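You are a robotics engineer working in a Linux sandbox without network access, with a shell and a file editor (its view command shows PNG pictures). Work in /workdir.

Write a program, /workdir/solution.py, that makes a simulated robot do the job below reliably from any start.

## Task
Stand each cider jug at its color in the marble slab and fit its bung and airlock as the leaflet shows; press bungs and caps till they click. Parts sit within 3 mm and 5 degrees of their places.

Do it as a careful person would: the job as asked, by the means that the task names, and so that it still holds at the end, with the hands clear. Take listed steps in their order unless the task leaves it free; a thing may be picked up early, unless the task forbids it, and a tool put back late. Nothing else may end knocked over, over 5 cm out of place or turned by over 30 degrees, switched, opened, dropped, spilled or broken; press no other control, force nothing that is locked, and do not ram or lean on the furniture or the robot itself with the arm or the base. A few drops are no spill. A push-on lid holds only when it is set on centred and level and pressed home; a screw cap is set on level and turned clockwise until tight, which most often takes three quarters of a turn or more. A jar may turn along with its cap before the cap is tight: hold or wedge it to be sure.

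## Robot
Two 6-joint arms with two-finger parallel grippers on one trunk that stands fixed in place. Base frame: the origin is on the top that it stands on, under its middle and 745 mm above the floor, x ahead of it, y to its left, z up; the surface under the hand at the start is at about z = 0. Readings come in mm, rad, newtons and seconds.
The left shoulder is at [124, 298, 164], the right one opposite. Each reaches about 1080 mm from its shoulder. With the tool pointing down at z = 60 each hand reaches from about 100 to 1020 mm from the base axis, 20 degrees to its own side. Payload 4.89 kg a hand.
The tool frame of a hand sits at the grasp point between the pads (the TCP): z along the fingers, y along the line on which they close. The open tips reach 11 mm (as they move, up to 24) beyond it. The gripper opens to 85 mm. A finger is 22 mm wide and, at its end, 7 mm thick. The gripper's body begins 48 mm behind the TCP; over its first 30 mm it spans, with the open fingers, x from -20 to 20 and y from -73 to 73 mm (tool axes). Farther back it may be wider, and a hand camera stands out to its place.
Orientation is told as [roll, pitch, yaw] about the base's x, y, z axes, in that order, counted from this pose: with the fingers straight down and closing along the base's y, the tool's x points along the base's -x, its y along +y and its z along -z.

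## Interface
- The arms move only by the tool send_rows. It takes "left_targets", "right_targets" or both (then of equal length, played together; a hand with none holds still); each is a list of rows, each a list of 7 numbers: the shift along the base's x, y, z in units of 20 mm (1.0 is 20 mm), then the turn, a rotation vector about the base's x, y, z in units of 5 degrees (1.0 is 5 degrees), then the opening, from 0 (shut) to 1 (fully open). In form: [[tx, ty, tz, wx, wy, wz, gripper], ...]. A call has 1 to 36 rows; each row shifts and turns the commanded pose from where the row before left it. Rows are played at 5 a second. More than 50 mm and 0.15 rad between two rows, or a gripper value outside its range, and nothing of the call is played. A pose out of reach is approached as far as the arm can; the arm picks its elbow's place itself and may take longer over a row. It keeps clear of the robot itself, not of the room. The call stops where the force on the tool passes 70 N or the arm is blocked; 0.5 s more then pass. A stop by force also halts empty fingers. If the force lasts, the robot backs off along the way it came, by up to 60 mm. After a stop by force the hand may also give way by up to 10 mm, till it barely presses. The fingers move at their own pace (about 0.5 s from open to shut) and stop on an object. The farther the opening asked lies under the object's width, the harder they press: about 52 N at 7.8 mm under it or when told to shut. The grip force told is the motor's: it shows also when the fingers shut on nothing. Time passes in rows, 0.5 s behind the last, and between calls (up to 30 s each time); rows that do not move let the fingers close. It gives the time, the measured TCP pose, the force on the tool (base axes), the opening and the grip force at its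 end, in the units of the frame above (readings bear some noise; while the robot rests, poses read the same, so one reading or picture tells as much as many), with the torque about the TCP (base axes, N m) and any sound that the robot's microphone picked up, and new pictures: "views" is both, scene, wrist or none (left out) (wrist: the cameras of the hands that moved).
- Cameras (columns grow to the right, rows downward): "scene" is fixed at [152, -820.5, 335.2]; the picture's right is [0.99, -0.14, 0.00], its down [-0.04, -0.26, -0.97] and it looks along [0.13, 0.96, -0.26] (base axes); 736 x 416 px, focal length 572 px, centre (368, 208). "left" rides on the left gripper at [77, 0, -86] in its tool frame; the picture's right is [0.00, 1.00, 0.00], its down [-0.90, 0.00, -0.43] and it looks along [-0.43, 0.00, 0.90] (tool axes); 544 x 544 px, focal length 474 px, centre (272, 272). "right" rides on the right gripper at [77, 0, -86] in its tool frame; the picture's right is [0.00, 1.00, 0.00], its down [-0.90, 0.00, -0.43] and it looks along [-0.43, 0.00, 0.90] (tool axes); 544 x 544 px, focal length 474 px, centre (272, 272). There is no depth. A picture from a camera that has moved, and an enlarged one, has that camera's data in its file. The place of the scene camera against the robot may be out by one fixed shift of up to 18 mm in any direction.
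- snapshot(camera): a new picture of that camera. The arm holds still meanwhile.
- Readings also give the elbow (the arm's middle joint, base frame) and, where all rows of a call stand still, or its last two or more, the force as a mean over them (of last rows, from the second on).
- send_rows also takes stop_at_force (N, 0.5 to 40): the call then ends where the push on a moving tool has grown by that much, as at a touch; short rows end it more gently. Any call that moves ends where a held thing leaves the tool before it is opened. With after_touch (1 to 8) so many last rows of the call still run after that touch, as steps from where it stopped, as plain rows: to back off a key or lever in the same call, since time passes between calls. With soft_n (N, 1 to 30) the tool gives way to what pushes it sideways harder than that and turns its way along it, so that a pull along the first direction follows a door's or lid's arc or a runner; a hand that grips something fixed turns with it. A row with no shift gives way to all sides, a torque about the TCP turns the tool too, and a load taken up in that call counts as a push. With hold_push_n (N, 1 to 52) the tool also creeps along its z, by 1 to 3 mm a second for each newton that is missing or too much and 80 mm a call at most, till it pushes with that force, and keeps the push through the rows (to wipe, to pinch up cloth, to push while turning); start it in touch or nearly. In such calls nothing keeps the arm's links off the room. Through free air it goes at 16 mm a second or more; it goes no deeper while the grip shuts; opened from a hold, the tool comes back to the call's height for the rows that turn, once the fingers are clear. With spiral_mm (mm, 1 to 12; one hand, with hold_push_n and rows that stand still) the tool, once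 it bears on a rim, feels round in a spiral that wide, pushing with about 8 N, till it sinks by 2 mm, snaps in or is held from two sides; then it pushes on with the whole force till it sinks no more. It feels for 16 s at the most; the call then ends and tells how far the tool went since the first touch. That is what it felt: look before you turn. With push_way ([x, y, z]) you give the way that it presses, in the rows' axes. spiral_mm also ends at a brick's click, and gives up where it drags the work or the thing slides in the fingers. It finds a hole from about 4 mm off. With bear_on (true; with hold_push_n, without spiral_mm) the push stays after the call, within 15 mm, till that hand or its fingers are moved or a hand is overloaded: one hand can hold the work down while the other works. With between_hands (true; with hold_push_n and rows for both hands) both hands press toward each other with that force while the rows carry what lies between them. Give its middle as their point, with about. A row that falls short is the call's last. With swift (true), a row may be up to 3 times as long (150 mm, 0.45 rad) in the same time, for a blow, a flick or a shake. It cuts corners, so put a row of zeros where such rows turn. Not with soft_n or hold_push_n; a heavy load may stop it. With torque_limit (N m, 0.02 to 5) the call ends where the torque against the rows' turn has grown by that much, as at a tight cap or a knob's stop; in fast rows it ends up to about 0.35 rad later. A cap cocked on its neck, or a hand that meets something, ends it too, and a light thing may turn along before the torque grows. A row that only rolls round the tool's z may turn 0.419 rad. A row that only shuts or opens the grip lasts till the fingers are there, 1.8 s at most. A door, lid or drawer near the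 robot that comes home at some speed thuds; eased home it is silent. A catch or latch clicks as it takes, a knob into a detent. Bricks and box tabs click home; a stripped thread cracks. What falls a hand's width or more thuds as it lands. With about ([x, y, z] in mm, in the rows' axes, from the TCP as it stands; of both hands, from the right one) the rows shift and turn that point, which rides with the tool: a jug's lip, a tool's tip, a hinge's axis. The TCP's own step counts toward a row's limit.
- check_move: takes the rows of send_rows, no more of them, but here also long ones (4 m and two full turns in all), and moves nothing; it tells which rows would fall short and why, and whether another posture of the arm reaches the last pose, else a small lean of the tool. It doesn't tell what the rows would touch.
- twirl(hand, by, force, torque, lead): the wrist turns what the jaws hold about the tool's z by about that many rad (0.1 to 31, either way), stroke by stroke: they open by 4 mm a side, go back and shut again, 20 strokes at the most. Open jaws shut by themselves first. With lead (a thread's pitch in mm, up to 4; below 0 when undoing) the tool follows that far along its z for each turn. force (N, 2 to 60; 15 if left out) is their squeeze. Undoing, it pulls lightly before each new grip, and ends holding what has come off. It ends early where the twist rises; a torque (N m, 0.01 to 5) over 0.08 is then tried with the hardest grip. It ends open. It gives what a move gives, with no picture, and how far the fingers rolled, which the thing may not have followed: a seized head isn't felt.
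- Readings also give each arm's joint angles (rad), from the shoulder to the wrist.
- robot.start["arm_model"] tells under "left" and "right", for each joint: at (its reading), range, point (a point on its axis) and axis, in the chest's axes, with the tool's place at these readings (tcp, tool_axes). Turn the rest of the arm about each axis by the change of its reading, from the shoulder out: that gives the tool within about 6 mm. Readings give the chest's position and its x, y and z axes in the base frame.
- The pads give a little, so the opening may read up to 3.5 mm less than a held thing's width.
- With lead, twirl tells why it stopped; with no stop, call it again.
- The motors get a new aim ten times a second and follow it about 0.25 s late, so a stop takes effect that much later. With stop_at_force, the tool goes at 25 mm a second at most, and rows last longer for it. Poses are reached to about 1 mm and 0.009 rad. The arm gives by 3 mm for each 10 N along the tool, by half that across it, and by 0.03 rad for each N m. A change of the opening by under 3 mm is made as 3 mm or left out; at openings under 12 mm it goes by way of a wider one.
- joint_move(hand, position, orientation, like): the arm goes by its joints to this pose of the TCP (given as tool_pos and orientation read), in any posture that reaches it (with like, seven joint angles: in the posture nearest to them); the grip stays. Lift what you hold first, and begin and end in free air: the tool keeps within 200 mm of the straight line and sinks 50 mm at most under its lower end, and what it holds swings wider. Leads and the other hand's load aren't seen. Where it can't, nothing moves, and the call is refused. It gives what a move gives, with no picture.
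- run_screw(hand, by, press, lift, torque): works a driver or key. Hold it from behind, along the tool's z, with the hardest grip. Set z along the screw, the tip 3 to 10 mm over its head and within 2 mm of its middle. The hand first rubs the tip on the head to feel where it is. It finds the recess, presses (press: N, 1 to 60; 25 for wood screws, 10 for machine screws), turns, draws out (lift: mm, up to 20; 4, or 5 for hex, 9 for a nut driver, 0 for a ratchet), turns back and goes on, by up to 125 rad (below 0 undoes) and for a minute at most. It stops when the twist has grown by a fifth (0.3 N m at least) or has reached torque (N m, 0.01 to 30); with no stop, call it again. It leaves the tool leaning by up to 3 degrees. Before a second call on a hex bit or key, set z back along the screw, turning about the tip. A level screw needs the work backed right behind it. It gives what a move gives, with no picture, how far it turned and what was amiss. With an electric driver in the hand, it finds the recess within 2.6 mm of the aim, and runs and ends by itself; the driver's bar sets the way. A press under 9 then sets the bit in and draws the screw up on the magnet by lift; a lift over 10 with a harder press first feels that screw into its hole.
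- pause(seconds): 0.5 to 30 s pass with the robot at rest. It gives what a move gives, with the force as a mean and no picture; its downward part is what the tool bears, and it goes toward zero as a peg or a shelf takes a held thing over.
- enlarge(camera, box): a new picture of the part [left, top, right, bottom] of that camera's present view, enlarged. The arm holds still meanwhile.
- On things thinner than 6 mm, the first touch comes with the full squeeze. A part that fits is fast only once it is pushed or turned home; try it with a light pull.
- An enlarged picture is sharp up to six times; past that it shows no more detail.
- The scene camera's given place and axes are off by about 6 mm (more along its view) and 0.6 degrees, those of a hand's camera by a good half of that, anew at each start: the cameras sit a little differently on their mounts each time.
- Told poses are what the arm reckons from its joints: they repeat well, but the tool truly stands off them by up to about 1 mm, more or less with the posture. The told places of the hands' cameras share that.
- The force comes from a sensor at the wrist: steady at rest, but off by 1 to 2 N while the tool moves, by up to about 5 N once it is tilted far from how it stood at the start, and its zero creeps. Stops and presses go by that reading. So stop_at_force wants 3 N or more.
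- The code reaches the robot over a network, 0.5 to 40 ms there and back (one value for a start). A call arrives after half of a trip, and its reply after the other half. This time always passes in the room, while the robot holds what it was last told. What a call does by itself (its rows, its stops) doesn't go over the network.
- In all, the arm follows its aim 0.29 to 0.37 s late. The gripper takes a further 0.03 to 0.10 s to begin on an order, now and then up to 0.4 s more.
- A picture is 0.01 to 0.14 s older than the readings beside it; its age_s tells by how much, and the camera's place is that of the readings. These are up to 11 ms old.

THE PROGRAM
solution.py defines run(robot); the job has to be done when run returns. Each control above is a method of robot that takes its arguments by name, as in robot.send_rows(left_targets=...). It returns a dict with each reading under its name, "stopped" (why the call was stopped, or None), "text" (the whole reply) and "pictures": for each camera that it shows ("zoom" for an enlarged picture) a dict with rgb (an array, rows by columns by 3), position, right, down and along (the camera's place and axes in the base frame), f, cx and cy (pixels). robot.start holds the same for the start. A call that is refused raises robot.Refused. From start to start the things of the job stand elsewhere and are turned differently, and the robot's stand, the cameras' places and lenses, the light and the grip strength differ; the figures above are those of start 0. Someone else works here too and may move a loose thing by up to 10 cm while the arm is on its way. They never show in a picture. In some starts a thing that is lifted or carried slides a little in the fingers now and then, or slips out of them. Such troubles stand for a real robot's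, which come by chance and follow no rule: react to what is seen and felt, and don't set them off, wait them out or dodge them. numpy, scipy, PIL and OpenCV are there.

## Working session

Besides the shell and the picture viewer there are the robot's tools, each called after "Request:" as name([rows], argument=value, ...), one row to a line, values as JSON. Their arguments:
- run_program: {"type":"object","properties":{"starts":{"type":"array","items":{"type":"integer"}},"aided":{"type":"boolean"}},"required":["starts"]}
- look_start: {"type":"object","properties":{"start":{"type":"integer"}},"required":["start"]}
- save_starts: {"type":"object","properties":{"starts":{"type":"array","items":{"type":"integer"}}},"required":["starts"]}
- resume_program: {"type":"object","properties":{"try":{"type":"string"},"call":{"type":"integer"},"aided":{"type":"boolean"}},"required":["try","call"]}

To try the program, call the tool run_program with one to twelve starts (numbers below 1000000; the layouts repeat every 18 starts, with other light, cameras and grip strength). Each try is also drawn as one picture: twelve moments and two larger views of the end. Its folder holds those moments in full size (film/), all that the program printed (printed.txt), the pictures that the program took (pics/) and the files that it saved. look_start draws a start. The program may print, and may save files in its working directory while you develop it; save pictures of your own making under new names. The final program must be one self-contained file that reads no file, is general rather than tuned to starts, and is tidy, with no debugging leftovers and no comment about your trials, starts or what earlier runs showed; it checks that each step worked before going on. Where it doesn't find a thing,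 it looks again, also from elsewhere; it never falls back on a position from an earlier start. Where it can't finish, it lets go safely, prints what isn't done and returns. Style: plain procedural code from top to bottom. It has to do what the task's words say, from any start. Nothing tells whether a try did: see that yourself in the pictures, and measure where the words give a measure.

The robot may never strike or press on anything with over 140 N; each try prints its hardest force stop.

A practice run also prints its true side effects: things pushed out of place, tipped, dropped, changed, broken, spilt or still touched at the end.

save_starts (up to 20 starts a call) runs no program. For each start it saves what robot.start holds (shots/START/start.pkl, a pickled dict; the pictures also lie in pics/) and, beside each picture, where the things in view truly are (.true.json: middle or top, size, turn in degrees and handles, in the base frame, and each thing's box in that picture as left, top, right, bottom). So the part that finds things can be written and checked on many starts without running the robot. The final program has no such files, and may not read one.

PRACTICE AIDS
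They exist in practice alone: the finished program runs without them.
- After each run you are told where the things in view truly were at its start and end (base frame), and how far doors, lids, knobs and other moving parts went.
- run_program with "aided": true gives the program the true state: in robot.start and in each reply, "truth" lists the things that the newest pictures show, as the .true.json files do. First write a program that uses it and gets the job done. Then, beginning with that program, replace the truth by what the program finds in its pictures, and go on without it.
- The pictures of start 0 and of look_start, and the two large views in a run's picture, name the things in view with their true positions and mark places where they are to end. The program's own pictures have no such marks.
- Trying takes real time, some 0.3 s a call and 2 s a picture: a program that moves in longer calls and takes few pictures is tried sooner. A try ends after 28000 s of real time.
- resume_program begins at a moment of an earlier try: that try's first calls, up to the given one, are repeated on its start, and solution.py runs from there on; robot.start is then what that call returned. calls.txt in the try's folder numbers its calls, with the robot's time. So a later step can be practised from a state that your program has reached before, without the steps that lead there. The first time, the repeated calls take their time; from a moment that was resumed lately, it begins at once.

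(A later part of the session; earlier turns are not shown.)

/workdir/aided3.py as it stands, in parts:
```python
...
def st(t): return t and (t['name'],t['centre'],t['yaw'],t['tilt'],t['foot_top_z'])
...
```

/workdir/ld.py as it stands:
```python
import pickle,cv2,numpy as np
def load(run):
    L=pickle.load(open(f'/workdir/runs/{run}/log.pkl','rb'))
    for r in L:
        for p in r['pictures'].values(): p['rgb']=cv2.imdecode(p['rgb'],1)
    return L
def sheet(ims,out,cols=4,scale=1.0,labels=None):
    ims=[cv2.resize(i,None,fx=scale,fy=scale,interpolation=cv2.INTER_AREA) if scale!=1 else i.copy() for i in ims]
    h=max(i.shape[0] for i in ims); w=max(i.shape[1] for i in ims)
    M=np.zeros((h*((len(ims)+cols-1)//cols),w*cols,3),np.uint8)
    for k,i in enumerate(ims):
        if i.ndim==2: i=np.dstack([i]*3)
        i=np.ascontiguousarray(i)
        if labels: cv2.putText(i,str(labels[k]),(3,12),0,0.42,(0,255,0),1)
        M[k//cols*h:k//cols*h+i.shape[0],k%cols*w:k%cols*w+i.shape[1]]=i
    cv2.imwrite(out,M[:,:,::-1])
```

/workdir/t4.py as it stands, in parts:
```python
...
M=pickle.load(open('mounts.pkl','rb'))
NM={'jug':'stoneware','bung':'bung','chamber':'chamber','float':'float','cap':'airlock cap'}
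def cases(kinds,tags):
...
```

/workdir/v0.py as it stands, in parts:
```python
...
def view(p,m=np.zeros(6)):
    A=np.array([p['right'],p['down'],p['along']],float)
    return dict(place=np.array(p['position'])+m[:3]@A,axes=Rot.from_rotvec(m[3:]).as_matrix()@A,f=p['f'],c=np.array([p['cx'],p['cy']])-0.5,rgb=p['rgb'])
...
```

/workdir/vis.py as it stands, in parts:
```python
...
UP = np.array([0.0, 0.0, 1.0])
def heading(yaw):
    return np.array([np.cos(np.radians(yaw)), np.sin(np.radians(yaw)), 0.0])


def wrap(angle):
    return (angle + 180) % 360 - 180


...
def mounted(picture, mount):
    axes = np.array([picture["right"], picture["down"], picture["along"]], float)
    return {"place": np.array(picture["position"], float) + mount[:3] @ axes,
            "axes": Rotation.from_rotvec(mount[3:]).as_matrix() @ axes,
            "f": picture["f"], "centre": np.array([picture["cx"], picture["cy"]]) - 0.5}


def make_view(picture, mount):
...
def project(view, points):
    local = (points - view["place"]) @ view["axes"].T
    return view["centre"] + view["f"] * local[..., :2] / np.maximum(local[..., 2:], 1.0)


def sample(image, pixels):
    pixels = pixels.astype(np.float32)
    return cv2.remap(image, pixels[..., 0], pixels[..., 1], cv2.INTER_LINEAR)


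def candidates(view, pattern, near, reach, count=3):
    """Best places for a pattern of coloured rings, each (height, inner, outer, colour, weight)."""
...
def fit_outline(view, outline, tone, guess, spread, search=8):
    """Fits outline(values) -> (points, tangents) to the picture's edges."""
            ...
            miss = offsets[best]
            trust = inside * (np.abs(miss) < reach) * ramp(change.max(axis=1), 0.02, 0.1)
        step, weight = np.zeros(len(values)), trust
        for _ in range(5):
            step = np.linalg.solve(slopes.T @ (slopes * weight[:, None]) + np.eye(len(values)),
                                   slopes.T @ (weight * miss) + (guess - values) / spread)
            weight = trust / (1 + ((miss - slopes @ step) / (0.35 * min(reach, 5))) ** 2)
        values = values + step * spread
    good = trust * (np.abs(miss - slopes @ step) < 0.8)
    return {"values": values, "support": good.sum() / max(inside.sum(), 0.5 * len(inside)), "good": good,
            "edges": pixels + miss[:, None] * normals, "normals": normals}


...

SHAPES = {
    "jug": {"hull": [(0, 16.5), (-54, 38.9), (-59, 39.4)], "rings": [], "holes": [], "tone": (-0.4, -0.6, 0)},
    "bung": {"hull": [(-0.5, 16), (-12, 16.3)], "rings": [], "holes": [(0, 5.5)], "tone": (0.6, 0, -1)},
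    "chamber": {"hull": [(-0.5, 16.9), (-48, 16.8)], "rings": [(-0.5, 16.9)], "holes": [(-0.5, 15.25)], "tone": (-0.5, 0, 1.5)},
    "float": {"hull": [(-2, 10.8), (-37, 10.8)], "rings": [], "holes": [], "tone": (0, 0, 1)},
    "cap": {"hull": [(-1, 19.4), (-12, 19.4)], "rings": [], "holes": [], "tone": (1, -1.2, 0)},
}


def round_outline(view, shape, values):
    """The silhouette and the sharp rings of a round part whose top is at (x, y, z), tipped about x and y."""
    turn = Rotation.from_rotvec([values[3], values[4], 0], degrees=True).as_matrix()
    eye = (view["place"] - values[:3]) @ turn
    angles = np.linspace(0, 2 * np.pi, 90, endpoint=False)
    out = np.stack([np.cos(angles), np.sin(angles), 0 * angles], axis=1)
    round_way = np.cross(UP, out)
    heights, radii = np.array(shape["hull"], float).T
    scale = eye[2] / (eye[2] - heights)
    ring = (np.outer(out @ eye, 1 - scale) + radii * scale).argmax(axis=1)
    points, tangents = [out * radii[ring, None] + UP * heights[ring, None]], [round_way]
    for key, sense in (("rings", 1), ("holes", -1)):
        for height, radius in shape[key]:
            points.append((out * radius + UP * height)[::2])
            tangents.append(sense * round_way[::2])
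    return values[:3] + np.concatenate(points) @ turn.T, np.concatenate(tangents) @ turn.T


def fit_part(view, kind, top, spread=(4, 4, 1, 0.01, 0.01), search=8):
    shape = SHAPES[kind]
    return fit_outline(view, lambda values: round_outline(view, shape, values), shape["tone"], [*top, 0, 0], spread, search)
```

View /tmp/a.png

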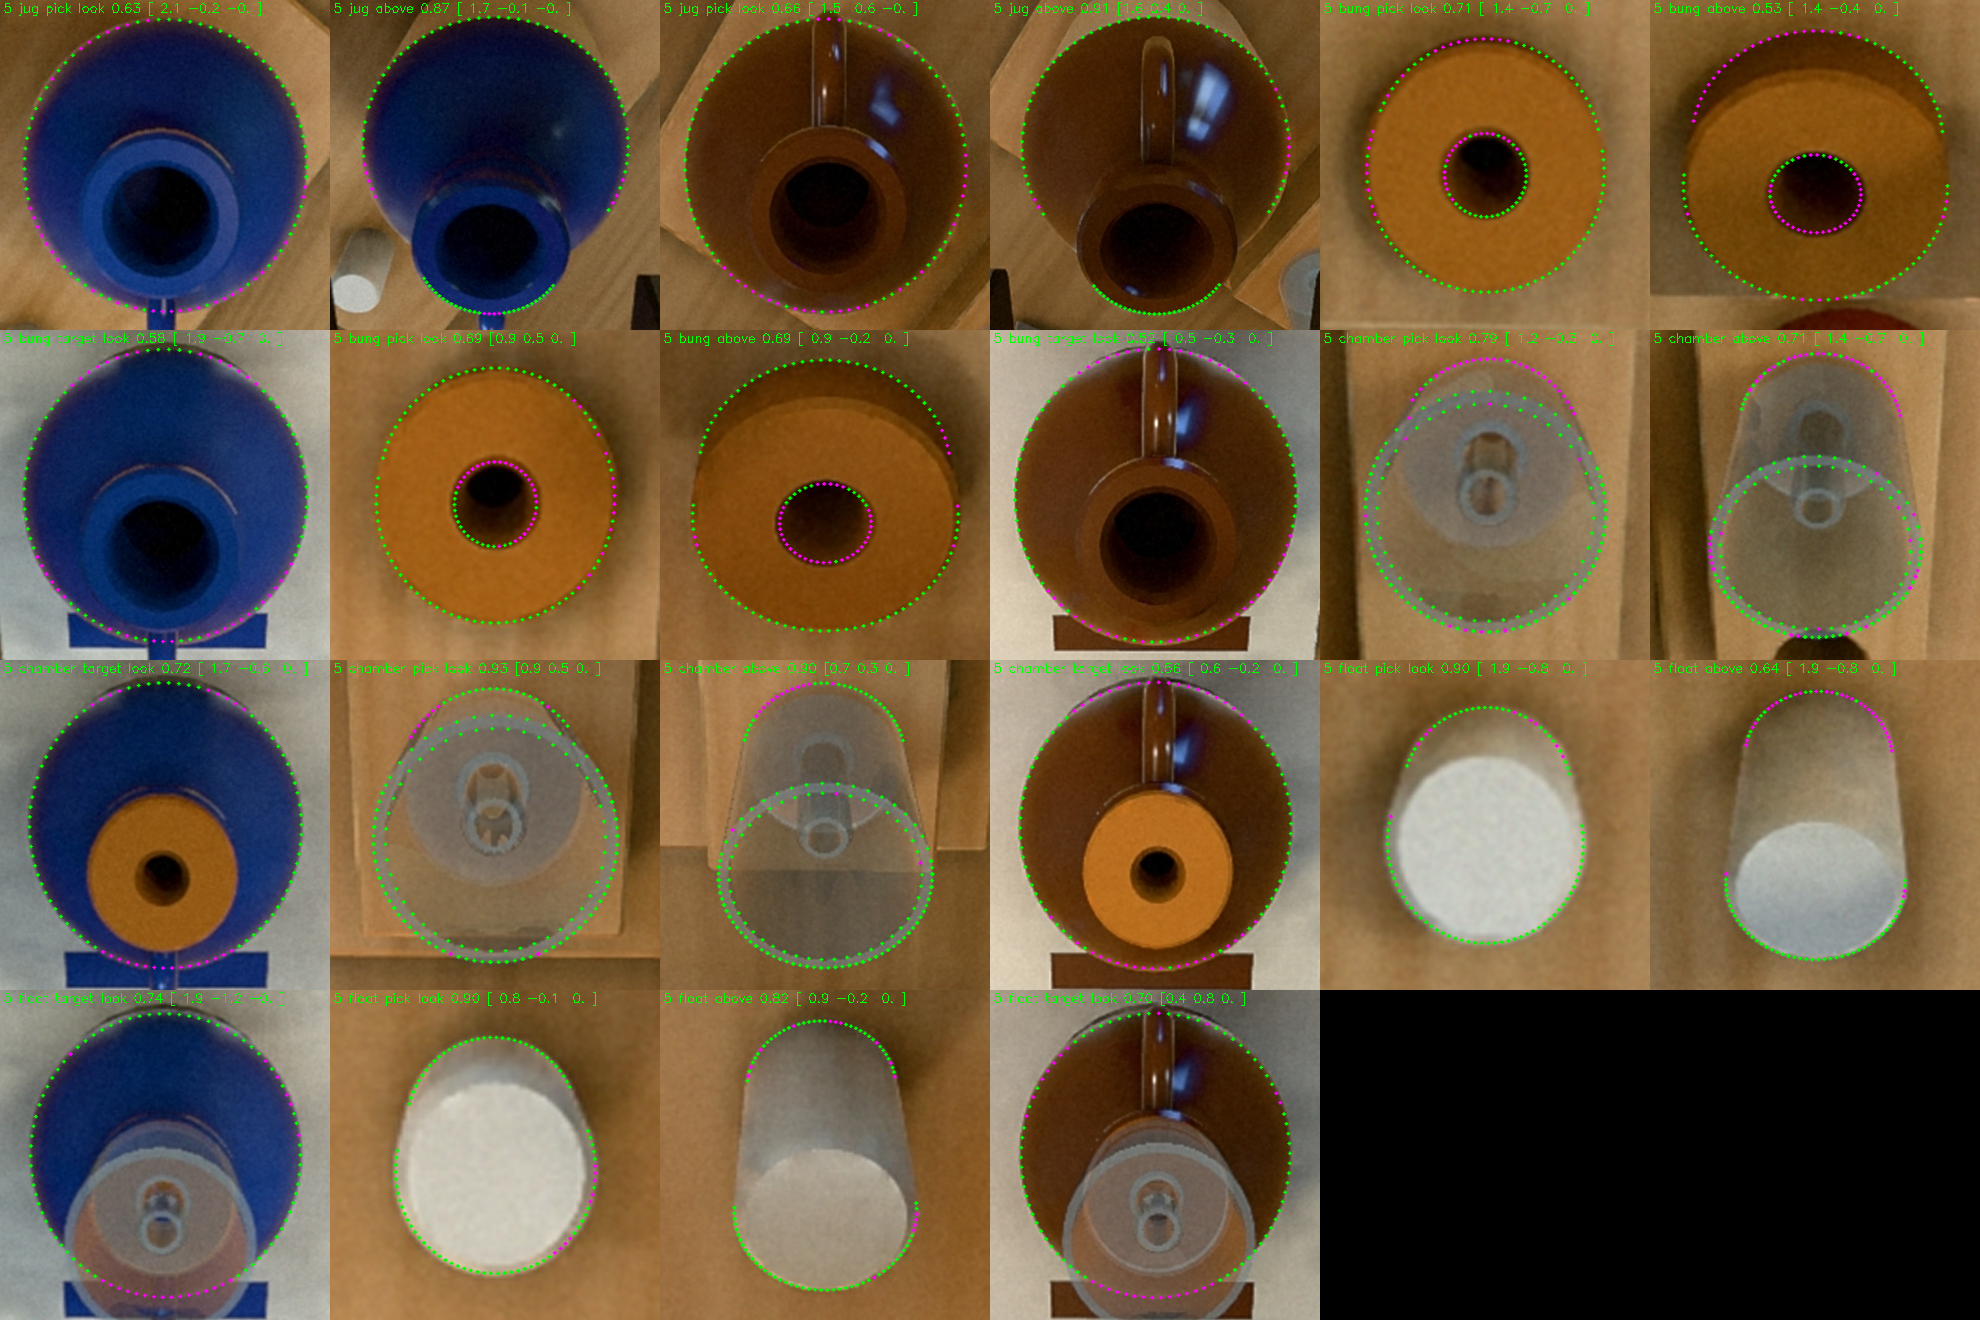

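```bash
cd /workdir; python3 - <<'E'
s=open('/workdir/vis.py').read()
a=s.index('SHAPES = {'); b=s.index('def round_outline')
s=s[:a]+'''SHAPES = {
    "jug": {"hull": [(-0.5, 16.7), (-3, 17), (-50, 37), (-59.5, 39.5)], "rings": [], "holes": [], "tone": (-0.4, -0.6, 0)},
    "bung": {"hull": [(-1, 16.3), (-12, 16.3)], "rings": [], "holes": [(0, 5.9)], "tone": (0.7, 0, -1)},
    "chamber": {"hull": [(-0.5, 17), (-48, 17)], "rings": [(-0.5, 17)], "holes": [(-0.5, 15.4)], "tone": (-0.5, 0, 1.5)},
    "float": {"hull": [(-2, 11), (-37, 11)], "rings": [], "holes": [], "tone": (0, 0, 1)},
    "cap": {"hull": [(-1, 19.6), (-12, 19.6)], "rings": [], "holes": [], "tone": (1, -1.2, 0)},
}


'''+s[b:]
s=s.replace("slopes @ step) < 0.8)","slopes @ step) < 1.0)")
open('/workdir/vis.py','w').write(s)
E
cat > t7.py <<'E'
from t4 import *
rng=np.random.default_rng(0); R=[]
for run,r,kind,tk,tag,v,top,t in cases(list(NM),['pick look','above','target look','check','hover','lift','over']):
    h=r['hand']; held=tag in('hover','lift','over')
    if held and kind=='bung' and r[h+'_gripper_width']<31: continue
    if held: f=fit_part(v,tk,top+rng.uniform(-3,3,3)*[.7,.7,1],(4,4,4,2,2),20)
    else: f=fit_part(v,tk,top+[*rng.uniform(-1.5,1.5,2),0],(4,4,.05,.01,.01))
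    R.append((run,h,kind,'held' if held else tag,np.degrees(r[h+'_orientation'][2]),f['values']-[*top,0,0],f['support']))
off={k:np.mean([x[5][:2] for x in R if x[:2]==k and x[3]!='held'],0) for k in {x[:2] for x in R}}
D=collections.defaultdict(list)
for run,h,kind,tag,yaw,e,s in R:
    d=np.array([*(e[:2]-off[run,h]),0]); w=np.array([*e[3:],0]); D[kind,tag].append([d@heading(yaw),d@heading(yaw+90),e[2],w@heading(yaw+90),w@heading(yaw),s])
print('fwd side z pitch roll sup')
for k,e in D.items():
    e=np.array(e); 
    if k[1]!='held': e=e[:,[0,1,5]]
    print(str(k).ljust(28),len(e),'mean',e.mean(0).round(2),'sd',e.std(0).round(2),'max',np.abs(e[:,:-1]).max(0).round(1),'minsup',e[:,-1].min().round(2))
E
python3 t7.py
```

```text
fwd side z pitch roll sup
('jug', 'pick look')         18 mean [ 0.11 -0.12  0.73] sd [0.38 0.54 0.05] max [1.  1.5] minsup 0.63
('jug', 'above')             18 mean [-0.13 -0.19  0.85] sd [0.38 0.42 0.04] max [0.7 1.2] minsup 0.74
('jug', 'held')              54 mean [-2.84  0.07  1.91 -2.46  0.02  0.84] sd [1.3  0.75 0.86 1.15 0.47 0.11] max [5.9 2.2 3.4 4.  1.7] minsup 0.48
('jug', 'check')             18 mean [-0.04 -0.05  0.54] sd [0.42 0.41 0.04] max [0.8 1.3] minsup 0.46
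('bung', 'pick look')        18 mean [-0.18  0.06  0.73] sd [0.26 0.38 0.04] max [0.7 0.7] minsup 0.66
('bung', 'above')            18 mean [-0.37 -0.06  0.75] sd [0.32 0.25 0.09] max [1.  0.5] minsup 0.64
('bung', 'target look')      18 mean [0.16 0.09 0.57] sd [0.56 0.35 0.06] max [1.  0.8] minsup 0.49
('bung', 'held')             18 mean [-0.56  0.13  0.13  0.24 -0.1   0.63] sd [0.45 0.44 0.43 0.5  0.42 0.07] max [1.3 1.  1.1 1.8 1. ] minsup 0.45
('bung', 'check')            18 mean [-0.07  0.11  0.68] sd [0.29 0.36 0.13] max [0.6 0.8] minsup 0.42
('chamber', 'pick look')     19 mean [-0.07  0.06  0.96] sd [0.24 0.45 0.02] max [0.6 0.8] minsup 0.9
('chamber', 'above')         19 mean [ 0.   -0.03  0.93] sd [0.24 0.38 0.05] max [0.5 0.8] minsup 0.81
('chamber', 'held')          52 mean [ 0.07 -0.06 -0.2  -0.32 -0.02  0.78] sd [0.35 0.41 0.38 0.23 0.26 0.08] max [1.  1.1 1.2 0.9 0.6] minsup 0.53
('chamber', 'target look')   16 mean [ 0.61 -0.03  0.69] sd [0.39 0.35 0.07] max [1.4 0.7] minsup 0.6
('chamber', 'check')         16 mean [ 0.07 -0.05  0.72] sd [0.3  0.34 0.1 ] max [0.8 0.6] minsup 0.54
('float', 'pick look')       19 mean [-0.09  0.06  0.93] sd [0.34 0.26 0.07] max [0.8 0.7] minsup 0.77
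('float', 'above')           19 mean [-0.22  0.01  0.91] sd [0.3  0.27 0.08] max [0.8 0.8] minsup 0.7
('float', 'held')            54 mean [ 0.27  0.07 -0.32  0.74 -0.11  0.65] sd [0.77 1.15 0.91 0.65 1.83 0.11] max [1.8 2.3 2.7 2.4 2.7] minsup 0.32
('float', 'target look')     17 mean [ 0.8  -0.01  0.69] sd [0.38 0.36 0.06] max [1.7 0.8] minsup 0.62
('float', 'check')           18 mean [-0.21 -0.04  0.65] sd [0.38 0.45 0.14] max [1.3 1. ] minsup 0.45
('cap', 'pick look')         23 mean [0.02 0.07 0.89] sd [0.28 0.28 0.06] max [0.7 0.6] minsup 0.77
('cap', 'above')             23 mean [-0.29  0.04  0.97] sd [0.39 0.22 0.02] max [1.6 0.5] minsup 0.89
('cap', 'held')              48 mean [-0.06  0.09 -0.59 -0.52 -0.2   0.81] sd [0.39 0.48 0.42 0.34 0.52 0.03] max [1.6 1.2 1.4 1.4 2.3] minsup 0.72
('cap', 'target look')       15 mean [ 0.76 -0.02  0.63] sd [0.31 0.38 0.05] max [1.4 0.6] minsup 0.54
('cap', 'check')             16 mean [-0.12  0.04  0.86] sd [0.3  0.36 0.06] max [0.6 0.9] minsup 0.76
```

```bash
cd /workdir; cat > t8.py <<'E'
from t4 import *
best=[]
for run in ('012_start2','012_start6','015_start7','015_start9','012_start4'):
    for r in load(run):
        h=r['hand']; p=r['pictures'][h]; v=mounted(p,M[run,h])
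        for t in r['truth']:
            if 'stoneware' not in t['name']: continue
            top=np.array([*t['centre'][:2],t['foot_top_z'][1]])-heading(t['yaw']); c=top+30*heading(t['yaw'])-25*UP
            q=project(v,c); d=v['place']-c; side=abs(d@heading(t['yaw']+90))/np.linalg.norm(d)
            if 40<q[0]<500 and 40<q[1]<330: best.append((side/np.linalg.norm(d)**.5,v,p['rgb'],top,t['yaw']))
best.sort(key=lambda b:-b[0]); ims=[]
for _,v,rgb,top,yaw in best[:12:4]:
    s=8; a=np.arange(-20,55,1/s); b=np.arange(5,-75,-1/s)
    P=top+a[None,:,None]*heading(yaw)+b[:,None,None]*UP
    im=(255*(sample(rgb,project(v,P))/255.)**.6).astype(np.uint8)
    for x in range(0,51,10):
        for z in range(0,71,10): cv2.circle(im,((x+20)*s,(z+5)*s),2,(0,255,0),-1)
    ims.append(im)
sheet(ims,'/tmp/a.png',3,.8)
E
python3 t8.py
```

```text
(no output)
```

View /tmp/a.png

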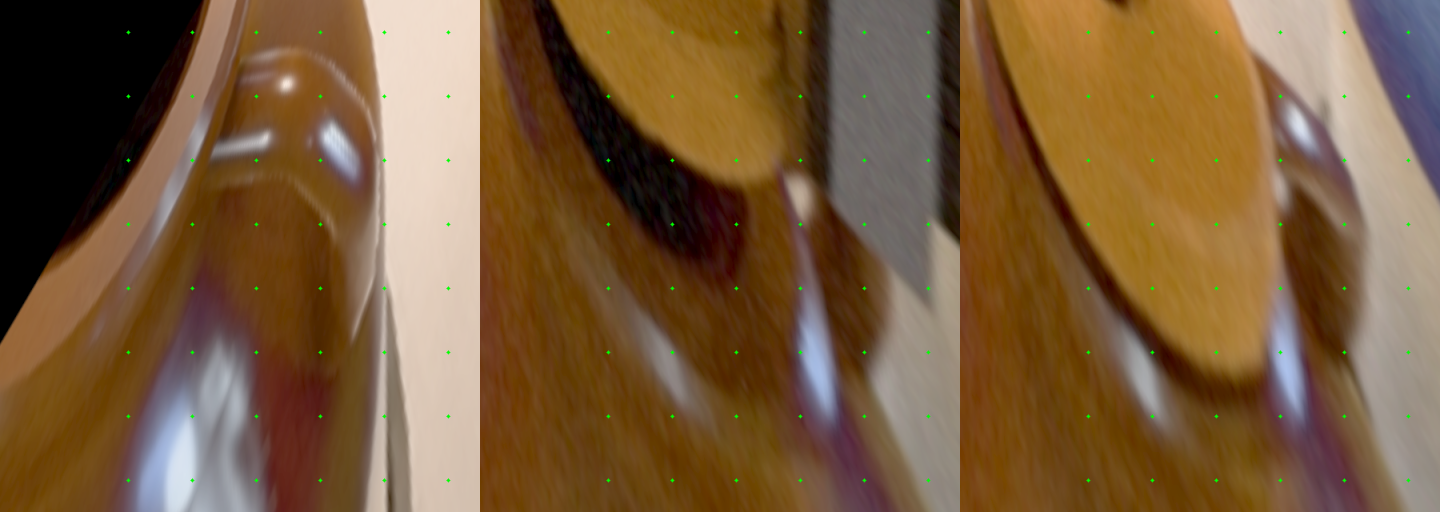

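```bash
cd /workdir; python3 - <<'E'
s=open('/workdir/vis.py').read()
a=s.index('def round_outline')
s=s[:a]+'''def round_outline(view, shape, top, yaw, values):
    """The silhouette and the sharp rings of a round part. Values: its top's shift (ahead, left, up) and its pitch."""
    frame = Rotation.from_euler("z", yaw, degrees=True).as_matrix()
    turn = frame @ Rotation.from_euler("y", values[3], degrees=True).as_matrix()
    top = top + frame @ values[:3]
    eye = (view["place"] - top) @ turn
    angles = np.linspace(0, 2 * np.pi, 90, endpoint=False)
    out = np.stack([np.cos(angles), np.sin(angles), 0 * angles], axis=1)
    round_way = np.cross(UP, out)
    heights, radii = np.array(shape["hull"], float).T
    scale = eye[2] / (eye[2] - heights)
    ring = (np.outer(out @ eye, 1 - scale) + radii * scale).argmax(axis=1)
    points, tangents = [out * radii[ring, None] + UP * heights[ring, None]], [round_way]
    for height, radius, sense in shape["rings"]:
        points.append((out * radius + UP * height)[::2])
        tangents.append(sense * round_way[::2])
    return top + np.concatenate(points) @ turn.T, np.concatenate(tangents) @ turn.T


def fit_part(view, kind, top, yaw=0.0, spread=(4, 4, 0.1, 0.01), search=10):
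    shape = SHAPES[kind]
    fit = fit_outline(view, lambda values: round_outline(view, shape, top, yaw, values), shape["tone"], np.zeros(4), spread, search)
    ahead, left, up, pitch = fit["values"]
    return {**fit, "top": top + ahead * heading(yaw) + left * heading(yaw + 90) + up * UP, "pitch": pitch}


def pattern_of(kind, glaze):
    return {"jug": [(-45, 22, 35, glaze, 1), (-60, 47, 54, glaze, -0.7), (0, 0, 8, "dark", 0.3)],
            "bung": [(0, 8, 14.5, "orange", 1), (-6, 22, 27, "orange", -1), (0, 0, 4, "orange", -0.5)],
            "chamber": [(-24, 0, 14, "grey", 1), (-24, 27, 33, "grey", -0.7), (-20, 0, 8, "white", -0.2)],
            "float": [(0, 0, 9, "white", 1), (0, 15, 19, "white", -0.7)],
            "cap": [(0, 0, 17, "red", 1), (-6, 25, 30, "red", -1)]}[kind]


def find_part(view, kind, glaze, near, reach):
    """The best fitting part of this kind that stands within reach of near, at its height."""
    fits = [fit_part(view, kind, top) for top, score in candidates(view, pattern_of(kind, glaze), near, reach) if score > MINSCORE]
    fits = [fit for fit in fits if fit["support"] > MINSUP]
    return max(fits, key=lambda fit: fit["support"], default=None)

MINSCORE,MINSUP=0.15,0.0
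HANDLE = np.array([(20, -12.5), (23, -12.3), (26, -13), (29, -15), (32, -18.5), (34.5, -22.5), (36.5, -26.5), (38.5, -32), (40, -33)])


def handle_yaw(view, top, near, reach):
    """The way that a jug's handle points: where both of its sides show as edges."""
    yaws = near + np.arange(-reach, reach, 0.5)
    across = np.arange(-5.5, 5.6, 0.25)
    out, side = np.array([heading(yaw) for yaw in yaws]), np.array([heading(yaw + 90) for yaw in yaws])
    middle = top + HANDLE[:, :1] * out[:, None] + HANDLE[:, 1:] * UP
    spots = middle[:, :, None] + across[:, None] * side[:, None, None]
    tones = np.log(sample(view["rgb"], project(view, spots).reshape(len(yaws), -1, 2)) + 20).reshape(*spots.shape)
    change = np.tanh(np.linalg.norm(tones[:, :, 4:] - tones[:, :, :-4], axis=3) / 0.3)
    window = np.exp(-0.5 * ((across[2:-2] - 3.4) / 0.6) ** 2)
    score = np.sqrt((change @ window) * (change @ window[::-1])).mean(axis=1) / window.sum()
    return wrap(yaws[score.argmax()]), score
'''
a=s.index('SHAPES = {'); b=s.index('def round_outline')
s=s[:a]+'''SHAPES = {
    "jug": {"hull": [(-0.5, 16.7), (-3, 17), (-50, 37), (-59.5, 39.5)], "rings": [(0, 12, 1)], "tone": (-0.2, -0.6, -0.2)},
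    "bung": {"hull": [(-1, 16.3), (-12, 16.3)], "rings": [(0, 5.9, -1)], "tone": (0.7, 0, -1)},
    "chamber": {"hull": [(-0.5, 17), (-48, 17)], "rings": [(-0.5, 17, 1), (-0.5, 15.4, -1)], "tone": (-0.5, 0, 1.5)},
    "float": {"hull": [(-2, 11), (-37, 11)], "rings": [], "tone": (0, 0, 1)},
    "cap": {"hull": [(-1, 19.6), (-12, 19.6)], "rings": [], "tone": (1, -1.2, 0)},
}


'''+s[b:]
open('/workdir/vis.py','w').write(s)
E
cat > t9.py <<'E'
from t4 import *
D=collections.defaultdict(list); H=collections.defaultdict(list); rng=np.random.default_rng(1)
for run in sorted(glob.glob('runs/012*')+glob.glob('runs/015*')):
    run=run[5:]
    for r in load(run):
        h=r['hand']; kind,_,tag=r['tag'].partition(' ')
        if not(kind=='board' or tag=='pick look' or r['tag'] in('jug check','jug above')): continue
        v=make_view(r['pictures'][h],M[run,h]); gl={'left':'blue','right':'brown'}[h]
        for k in (NM if kind=='board' else [kind]):
            c=[t for t in r['truth'] if NM[k] in t['name']]
            if not c: continue
            t=min(c,key=lambda t:np.hypot(*(np.array(t['centre'])-r[h+'_tool_pos'])[:2]))
            top=np.array([*t['centre'][:2],t['foot_top_z'][1]])-(heading(t['yaw']) if k=='jug' else 0)
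            cs=candidates(v,pattern_of(k,gl),top,200 if kind=='board' else 130)
            fs=[(np.linalg.norm(p-top),s,fit_part(v,k,p)) for p,s in cs]
            good=[(d,s,f['support'],np.linalg.norm(f['top']-top)) for d,s,f in fs if d<12]; bad=[(s,f['support']) for d,s,f in fs if d>=12 and s>0.15]
            D[k,tag or kind].append([*(good[0] if good else (99,0,0,99)),*(max(bad,key=lambda b:b[0]+b[1]) if bad else (0,0))])
            if k=='jug':
                f=fs[0][2]; y,sc=handle_yaw(v,f['top'],0,180); e=wrap(y-t['yaw']); far=np.abs(wrap(np.arange(-180,180,.5)-t['yaw']))>15
                H[tag or kind,h].append((e,sc[~far].max(),sc[far].max()))
print('max coarse err, min/med score, min/med support, max fine err | worst rival (score,support)')
for k,e in sorted(D.items()):
    e=np.array(e); i=(e[:,4]+e[:,5]-e[:,1]-e[:,2]).argmax()
    print(str(k).ljust(26),e[:,0].max().round(1),np.percentile(e[:,1],[0,50]).round(2),np.percentile(e[:,2],[0,50]).round(2),e[:,3].max().round(1),'|',e[i,4:].round(2),'vs',e[i,1:3].round(2))
for k,e in H.items():
    e=np.array(e); print(k,e[:,0],e[:,1].min().round(2),(e[:,1]-e[:,2]).min().round(2))
E
python3 t9.py
```

```text
max coarse err, min/med score, min/med support, max fine err | worst rival (score,support)
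('bung', 'board')          3.0 [0.86 0.98] [0.66 0.8 ] 2.1 | [0.32 0.2 ] vs [0.86 0.67]
('bung', 'pick look')      3.4 [0.9  0.99] [0.66 0.73] 1.8 | [0.26 0.05] vs [0.99 0.66]
('cap', 'board')           3.4 [1. 1.] [0.57 0.86] 2.2 | [0. 0.] vs [1.   0.57]
('cap', 'pick look')       3.4 [0.84 1.  ] [0.77 0.88] 1.9 | [0. 0.] vs [0.98 0.77]
('chamber', 'board')       99.0 [0.   0.79] [0.   0.74] 99.0 | [0.7  0.22] vs [0. 0.]
('chamber', 'pick look')   4.5 [0.36 0.8 ] [0.9  0.97] 2.0 | [0.36 0.1 ] vs [0.36 0.94]
('float', 'board')         6.2 [0.88 1.  ] [0.87 1.  ] 2.5 | [0.73 0.56] vs [1. 1.]
('float', 'pick look')     3.4 [0.96 1.  ] [0.77 0.96] 2.1 | [0.74 0.2 ] vs [0.97 0.93]
('jug', 'above')           6.2 [0.77 0.96] [0.12 0.76] 4.9 | [0.37 0.14] vs [0.77 0.12]
('jug', 'board')           5.4 [0.93 1.12] [0.72 0.9 ] 2.1 | [0.54 0.12] vs [0.93 0.72]
('jug', 'check')           3.4 [1.11 1.21] [0.46 0.51] 2.4 | [0.39 0.11] vs [1.21 0.52]
('jug', 'pick look')       3.4 [1.02 1.22] [0.54 0.63] 2.3 | [0.28 0.06] vs [1.02 0.54]
('board', 'right') [  1.   -0.5   0.    2.  -52.5   0.5   1.5   1.5 -48. ] 0.46 -0.16
('board', 'left') [ 0.5  0.5  0.   0.5  1.   0.  -0.5  1.5  0.5] 0.51 0.09
('pick look', 'left') [-0.5  0.  -1.  -1.  -1.  -0.5 -0.5 -0.5  0. ] 0.81 0.46
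('above', 'left') [ 0.   0.5  0.   0.  -0.5  0.   0.   0.5  0. ] 0.51 0.14
('check', 'left') [ 0.   0.   0.  -0.5 -1.   0.  -0.5 -0.5 -0.5] 0.8 0.31
('pick look', 'right') [ 0.  -1.  -1.  -0.5 -1.  -1.  -0.5 -0.5 -1. ] 0.64 0.25
('above', 'right') [ 0.  -1.  -0.5  0.  -0.5  2.5  0.  -0.5  0. ] 0.59 0.0
('check', 'right') [-1.  -1.  -1.5 -0.5 -1.  -0.5 -1.  -1.  -1.5] 0.78 0.22
```

```bash
cd /workdir; cat > t10.py <<'E'
from t4 import *
from scipy.optimize import minimize
import vis
Cs=[(run,r['hand'],tag,{k:v[k] for k in('place','axes','f','centre','rgb')},top,np.degrees(r[r['hand']+'_orientation'][2])) for run,r,kind,tk,tag,v,top,t in cases(['jug'],['pick look','above','check','hover'])]
def setp(x): SHAPES['jug'].update(hull=[(x[6],x[0]),(-50,x[1]),(-55,x[7]),(x[2],x[3])],rings=[(0,x[4],1)],tone=(-.2+x[5],-.6,-.2-x[5]))
def ev(x,show=False):
    setp(x); F=[fit_part(v,'jug',top,yaw,(3,3,3 if tag=='hover' else .1,.01),6) for run,h,tag,v,top,yaw in Cs]
    off={k:np.mean([(f['top']-c[4])[:2] for f,c in zip(F,Cs) if c[:2]==k],0) for k in {c[:2] for c in Cs}}
    E=np.array([[(f['top']-c[4]-[*off[c[:2]],0])@a for a in (heading(c[5]),heading(c[5]+90),UP)]+[f['support']] for f,c in zip(F,Cs)])
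    if show:
        for tag in ['pick look','above','check','hover']:
            e=E[[c[2]==tag for c in Cs]]; print(tag,e.mean(0).round(2),e.std(0).round(2))
    return -E[:,3].mean()+0.1*(E[:,:3]**2).mean()
x=np.array([17,37,-59.5,39.5,12,0,-2,38.3]); st=np.array([.3,.7,1.5,.3,.3,.2,1,.5]); b=ev(x,True)
for it in range(4):
    for i in range(8):
        for s in(1,-1):
            y=x.copy(); y[i]+=s*st[i]; c=ev(y)
            if c<b: x,b=y,c; break
    if it%2: st/=2
print(x.round(2),b); ev(x,True)
E
time python3 t10.py
```

```text
pick look [ 0.2  -0.07  0.02  0.61] [0.25 0.39 0.01 0.04]
above [ 0.1  -0.2   0.07  0.67] [0.25 0.29 0.02 0.06]
check [ 0.08  0.01 -0.    0.51] [0.39 0.28 0.01 0.04]
hover [-0.46  0.06  1.    0.6 ] [0.38 0.39 0.41 0.03]
[ 17.    37.35 -58.75  39.35  12.3   -0.3   -1.    39.05] -0.740770979499882
pick look [ 0.18 -0.18 -0.    0.77] [0.23 0.3  0.01 0.06]
above [ 0.01 -0.21  0.05  0.82] [0.25 0.3  0.03 0.06]
check [0.02 0.12 0.02 0.67] [0.39 0.33 0.01 0.06]
hover [-0.39  0.11  0.13  0.74] [0.32 0.32 0.42 0.06]
real	0m29.945s
user	0m29.761s
sys	0m0.336s
```

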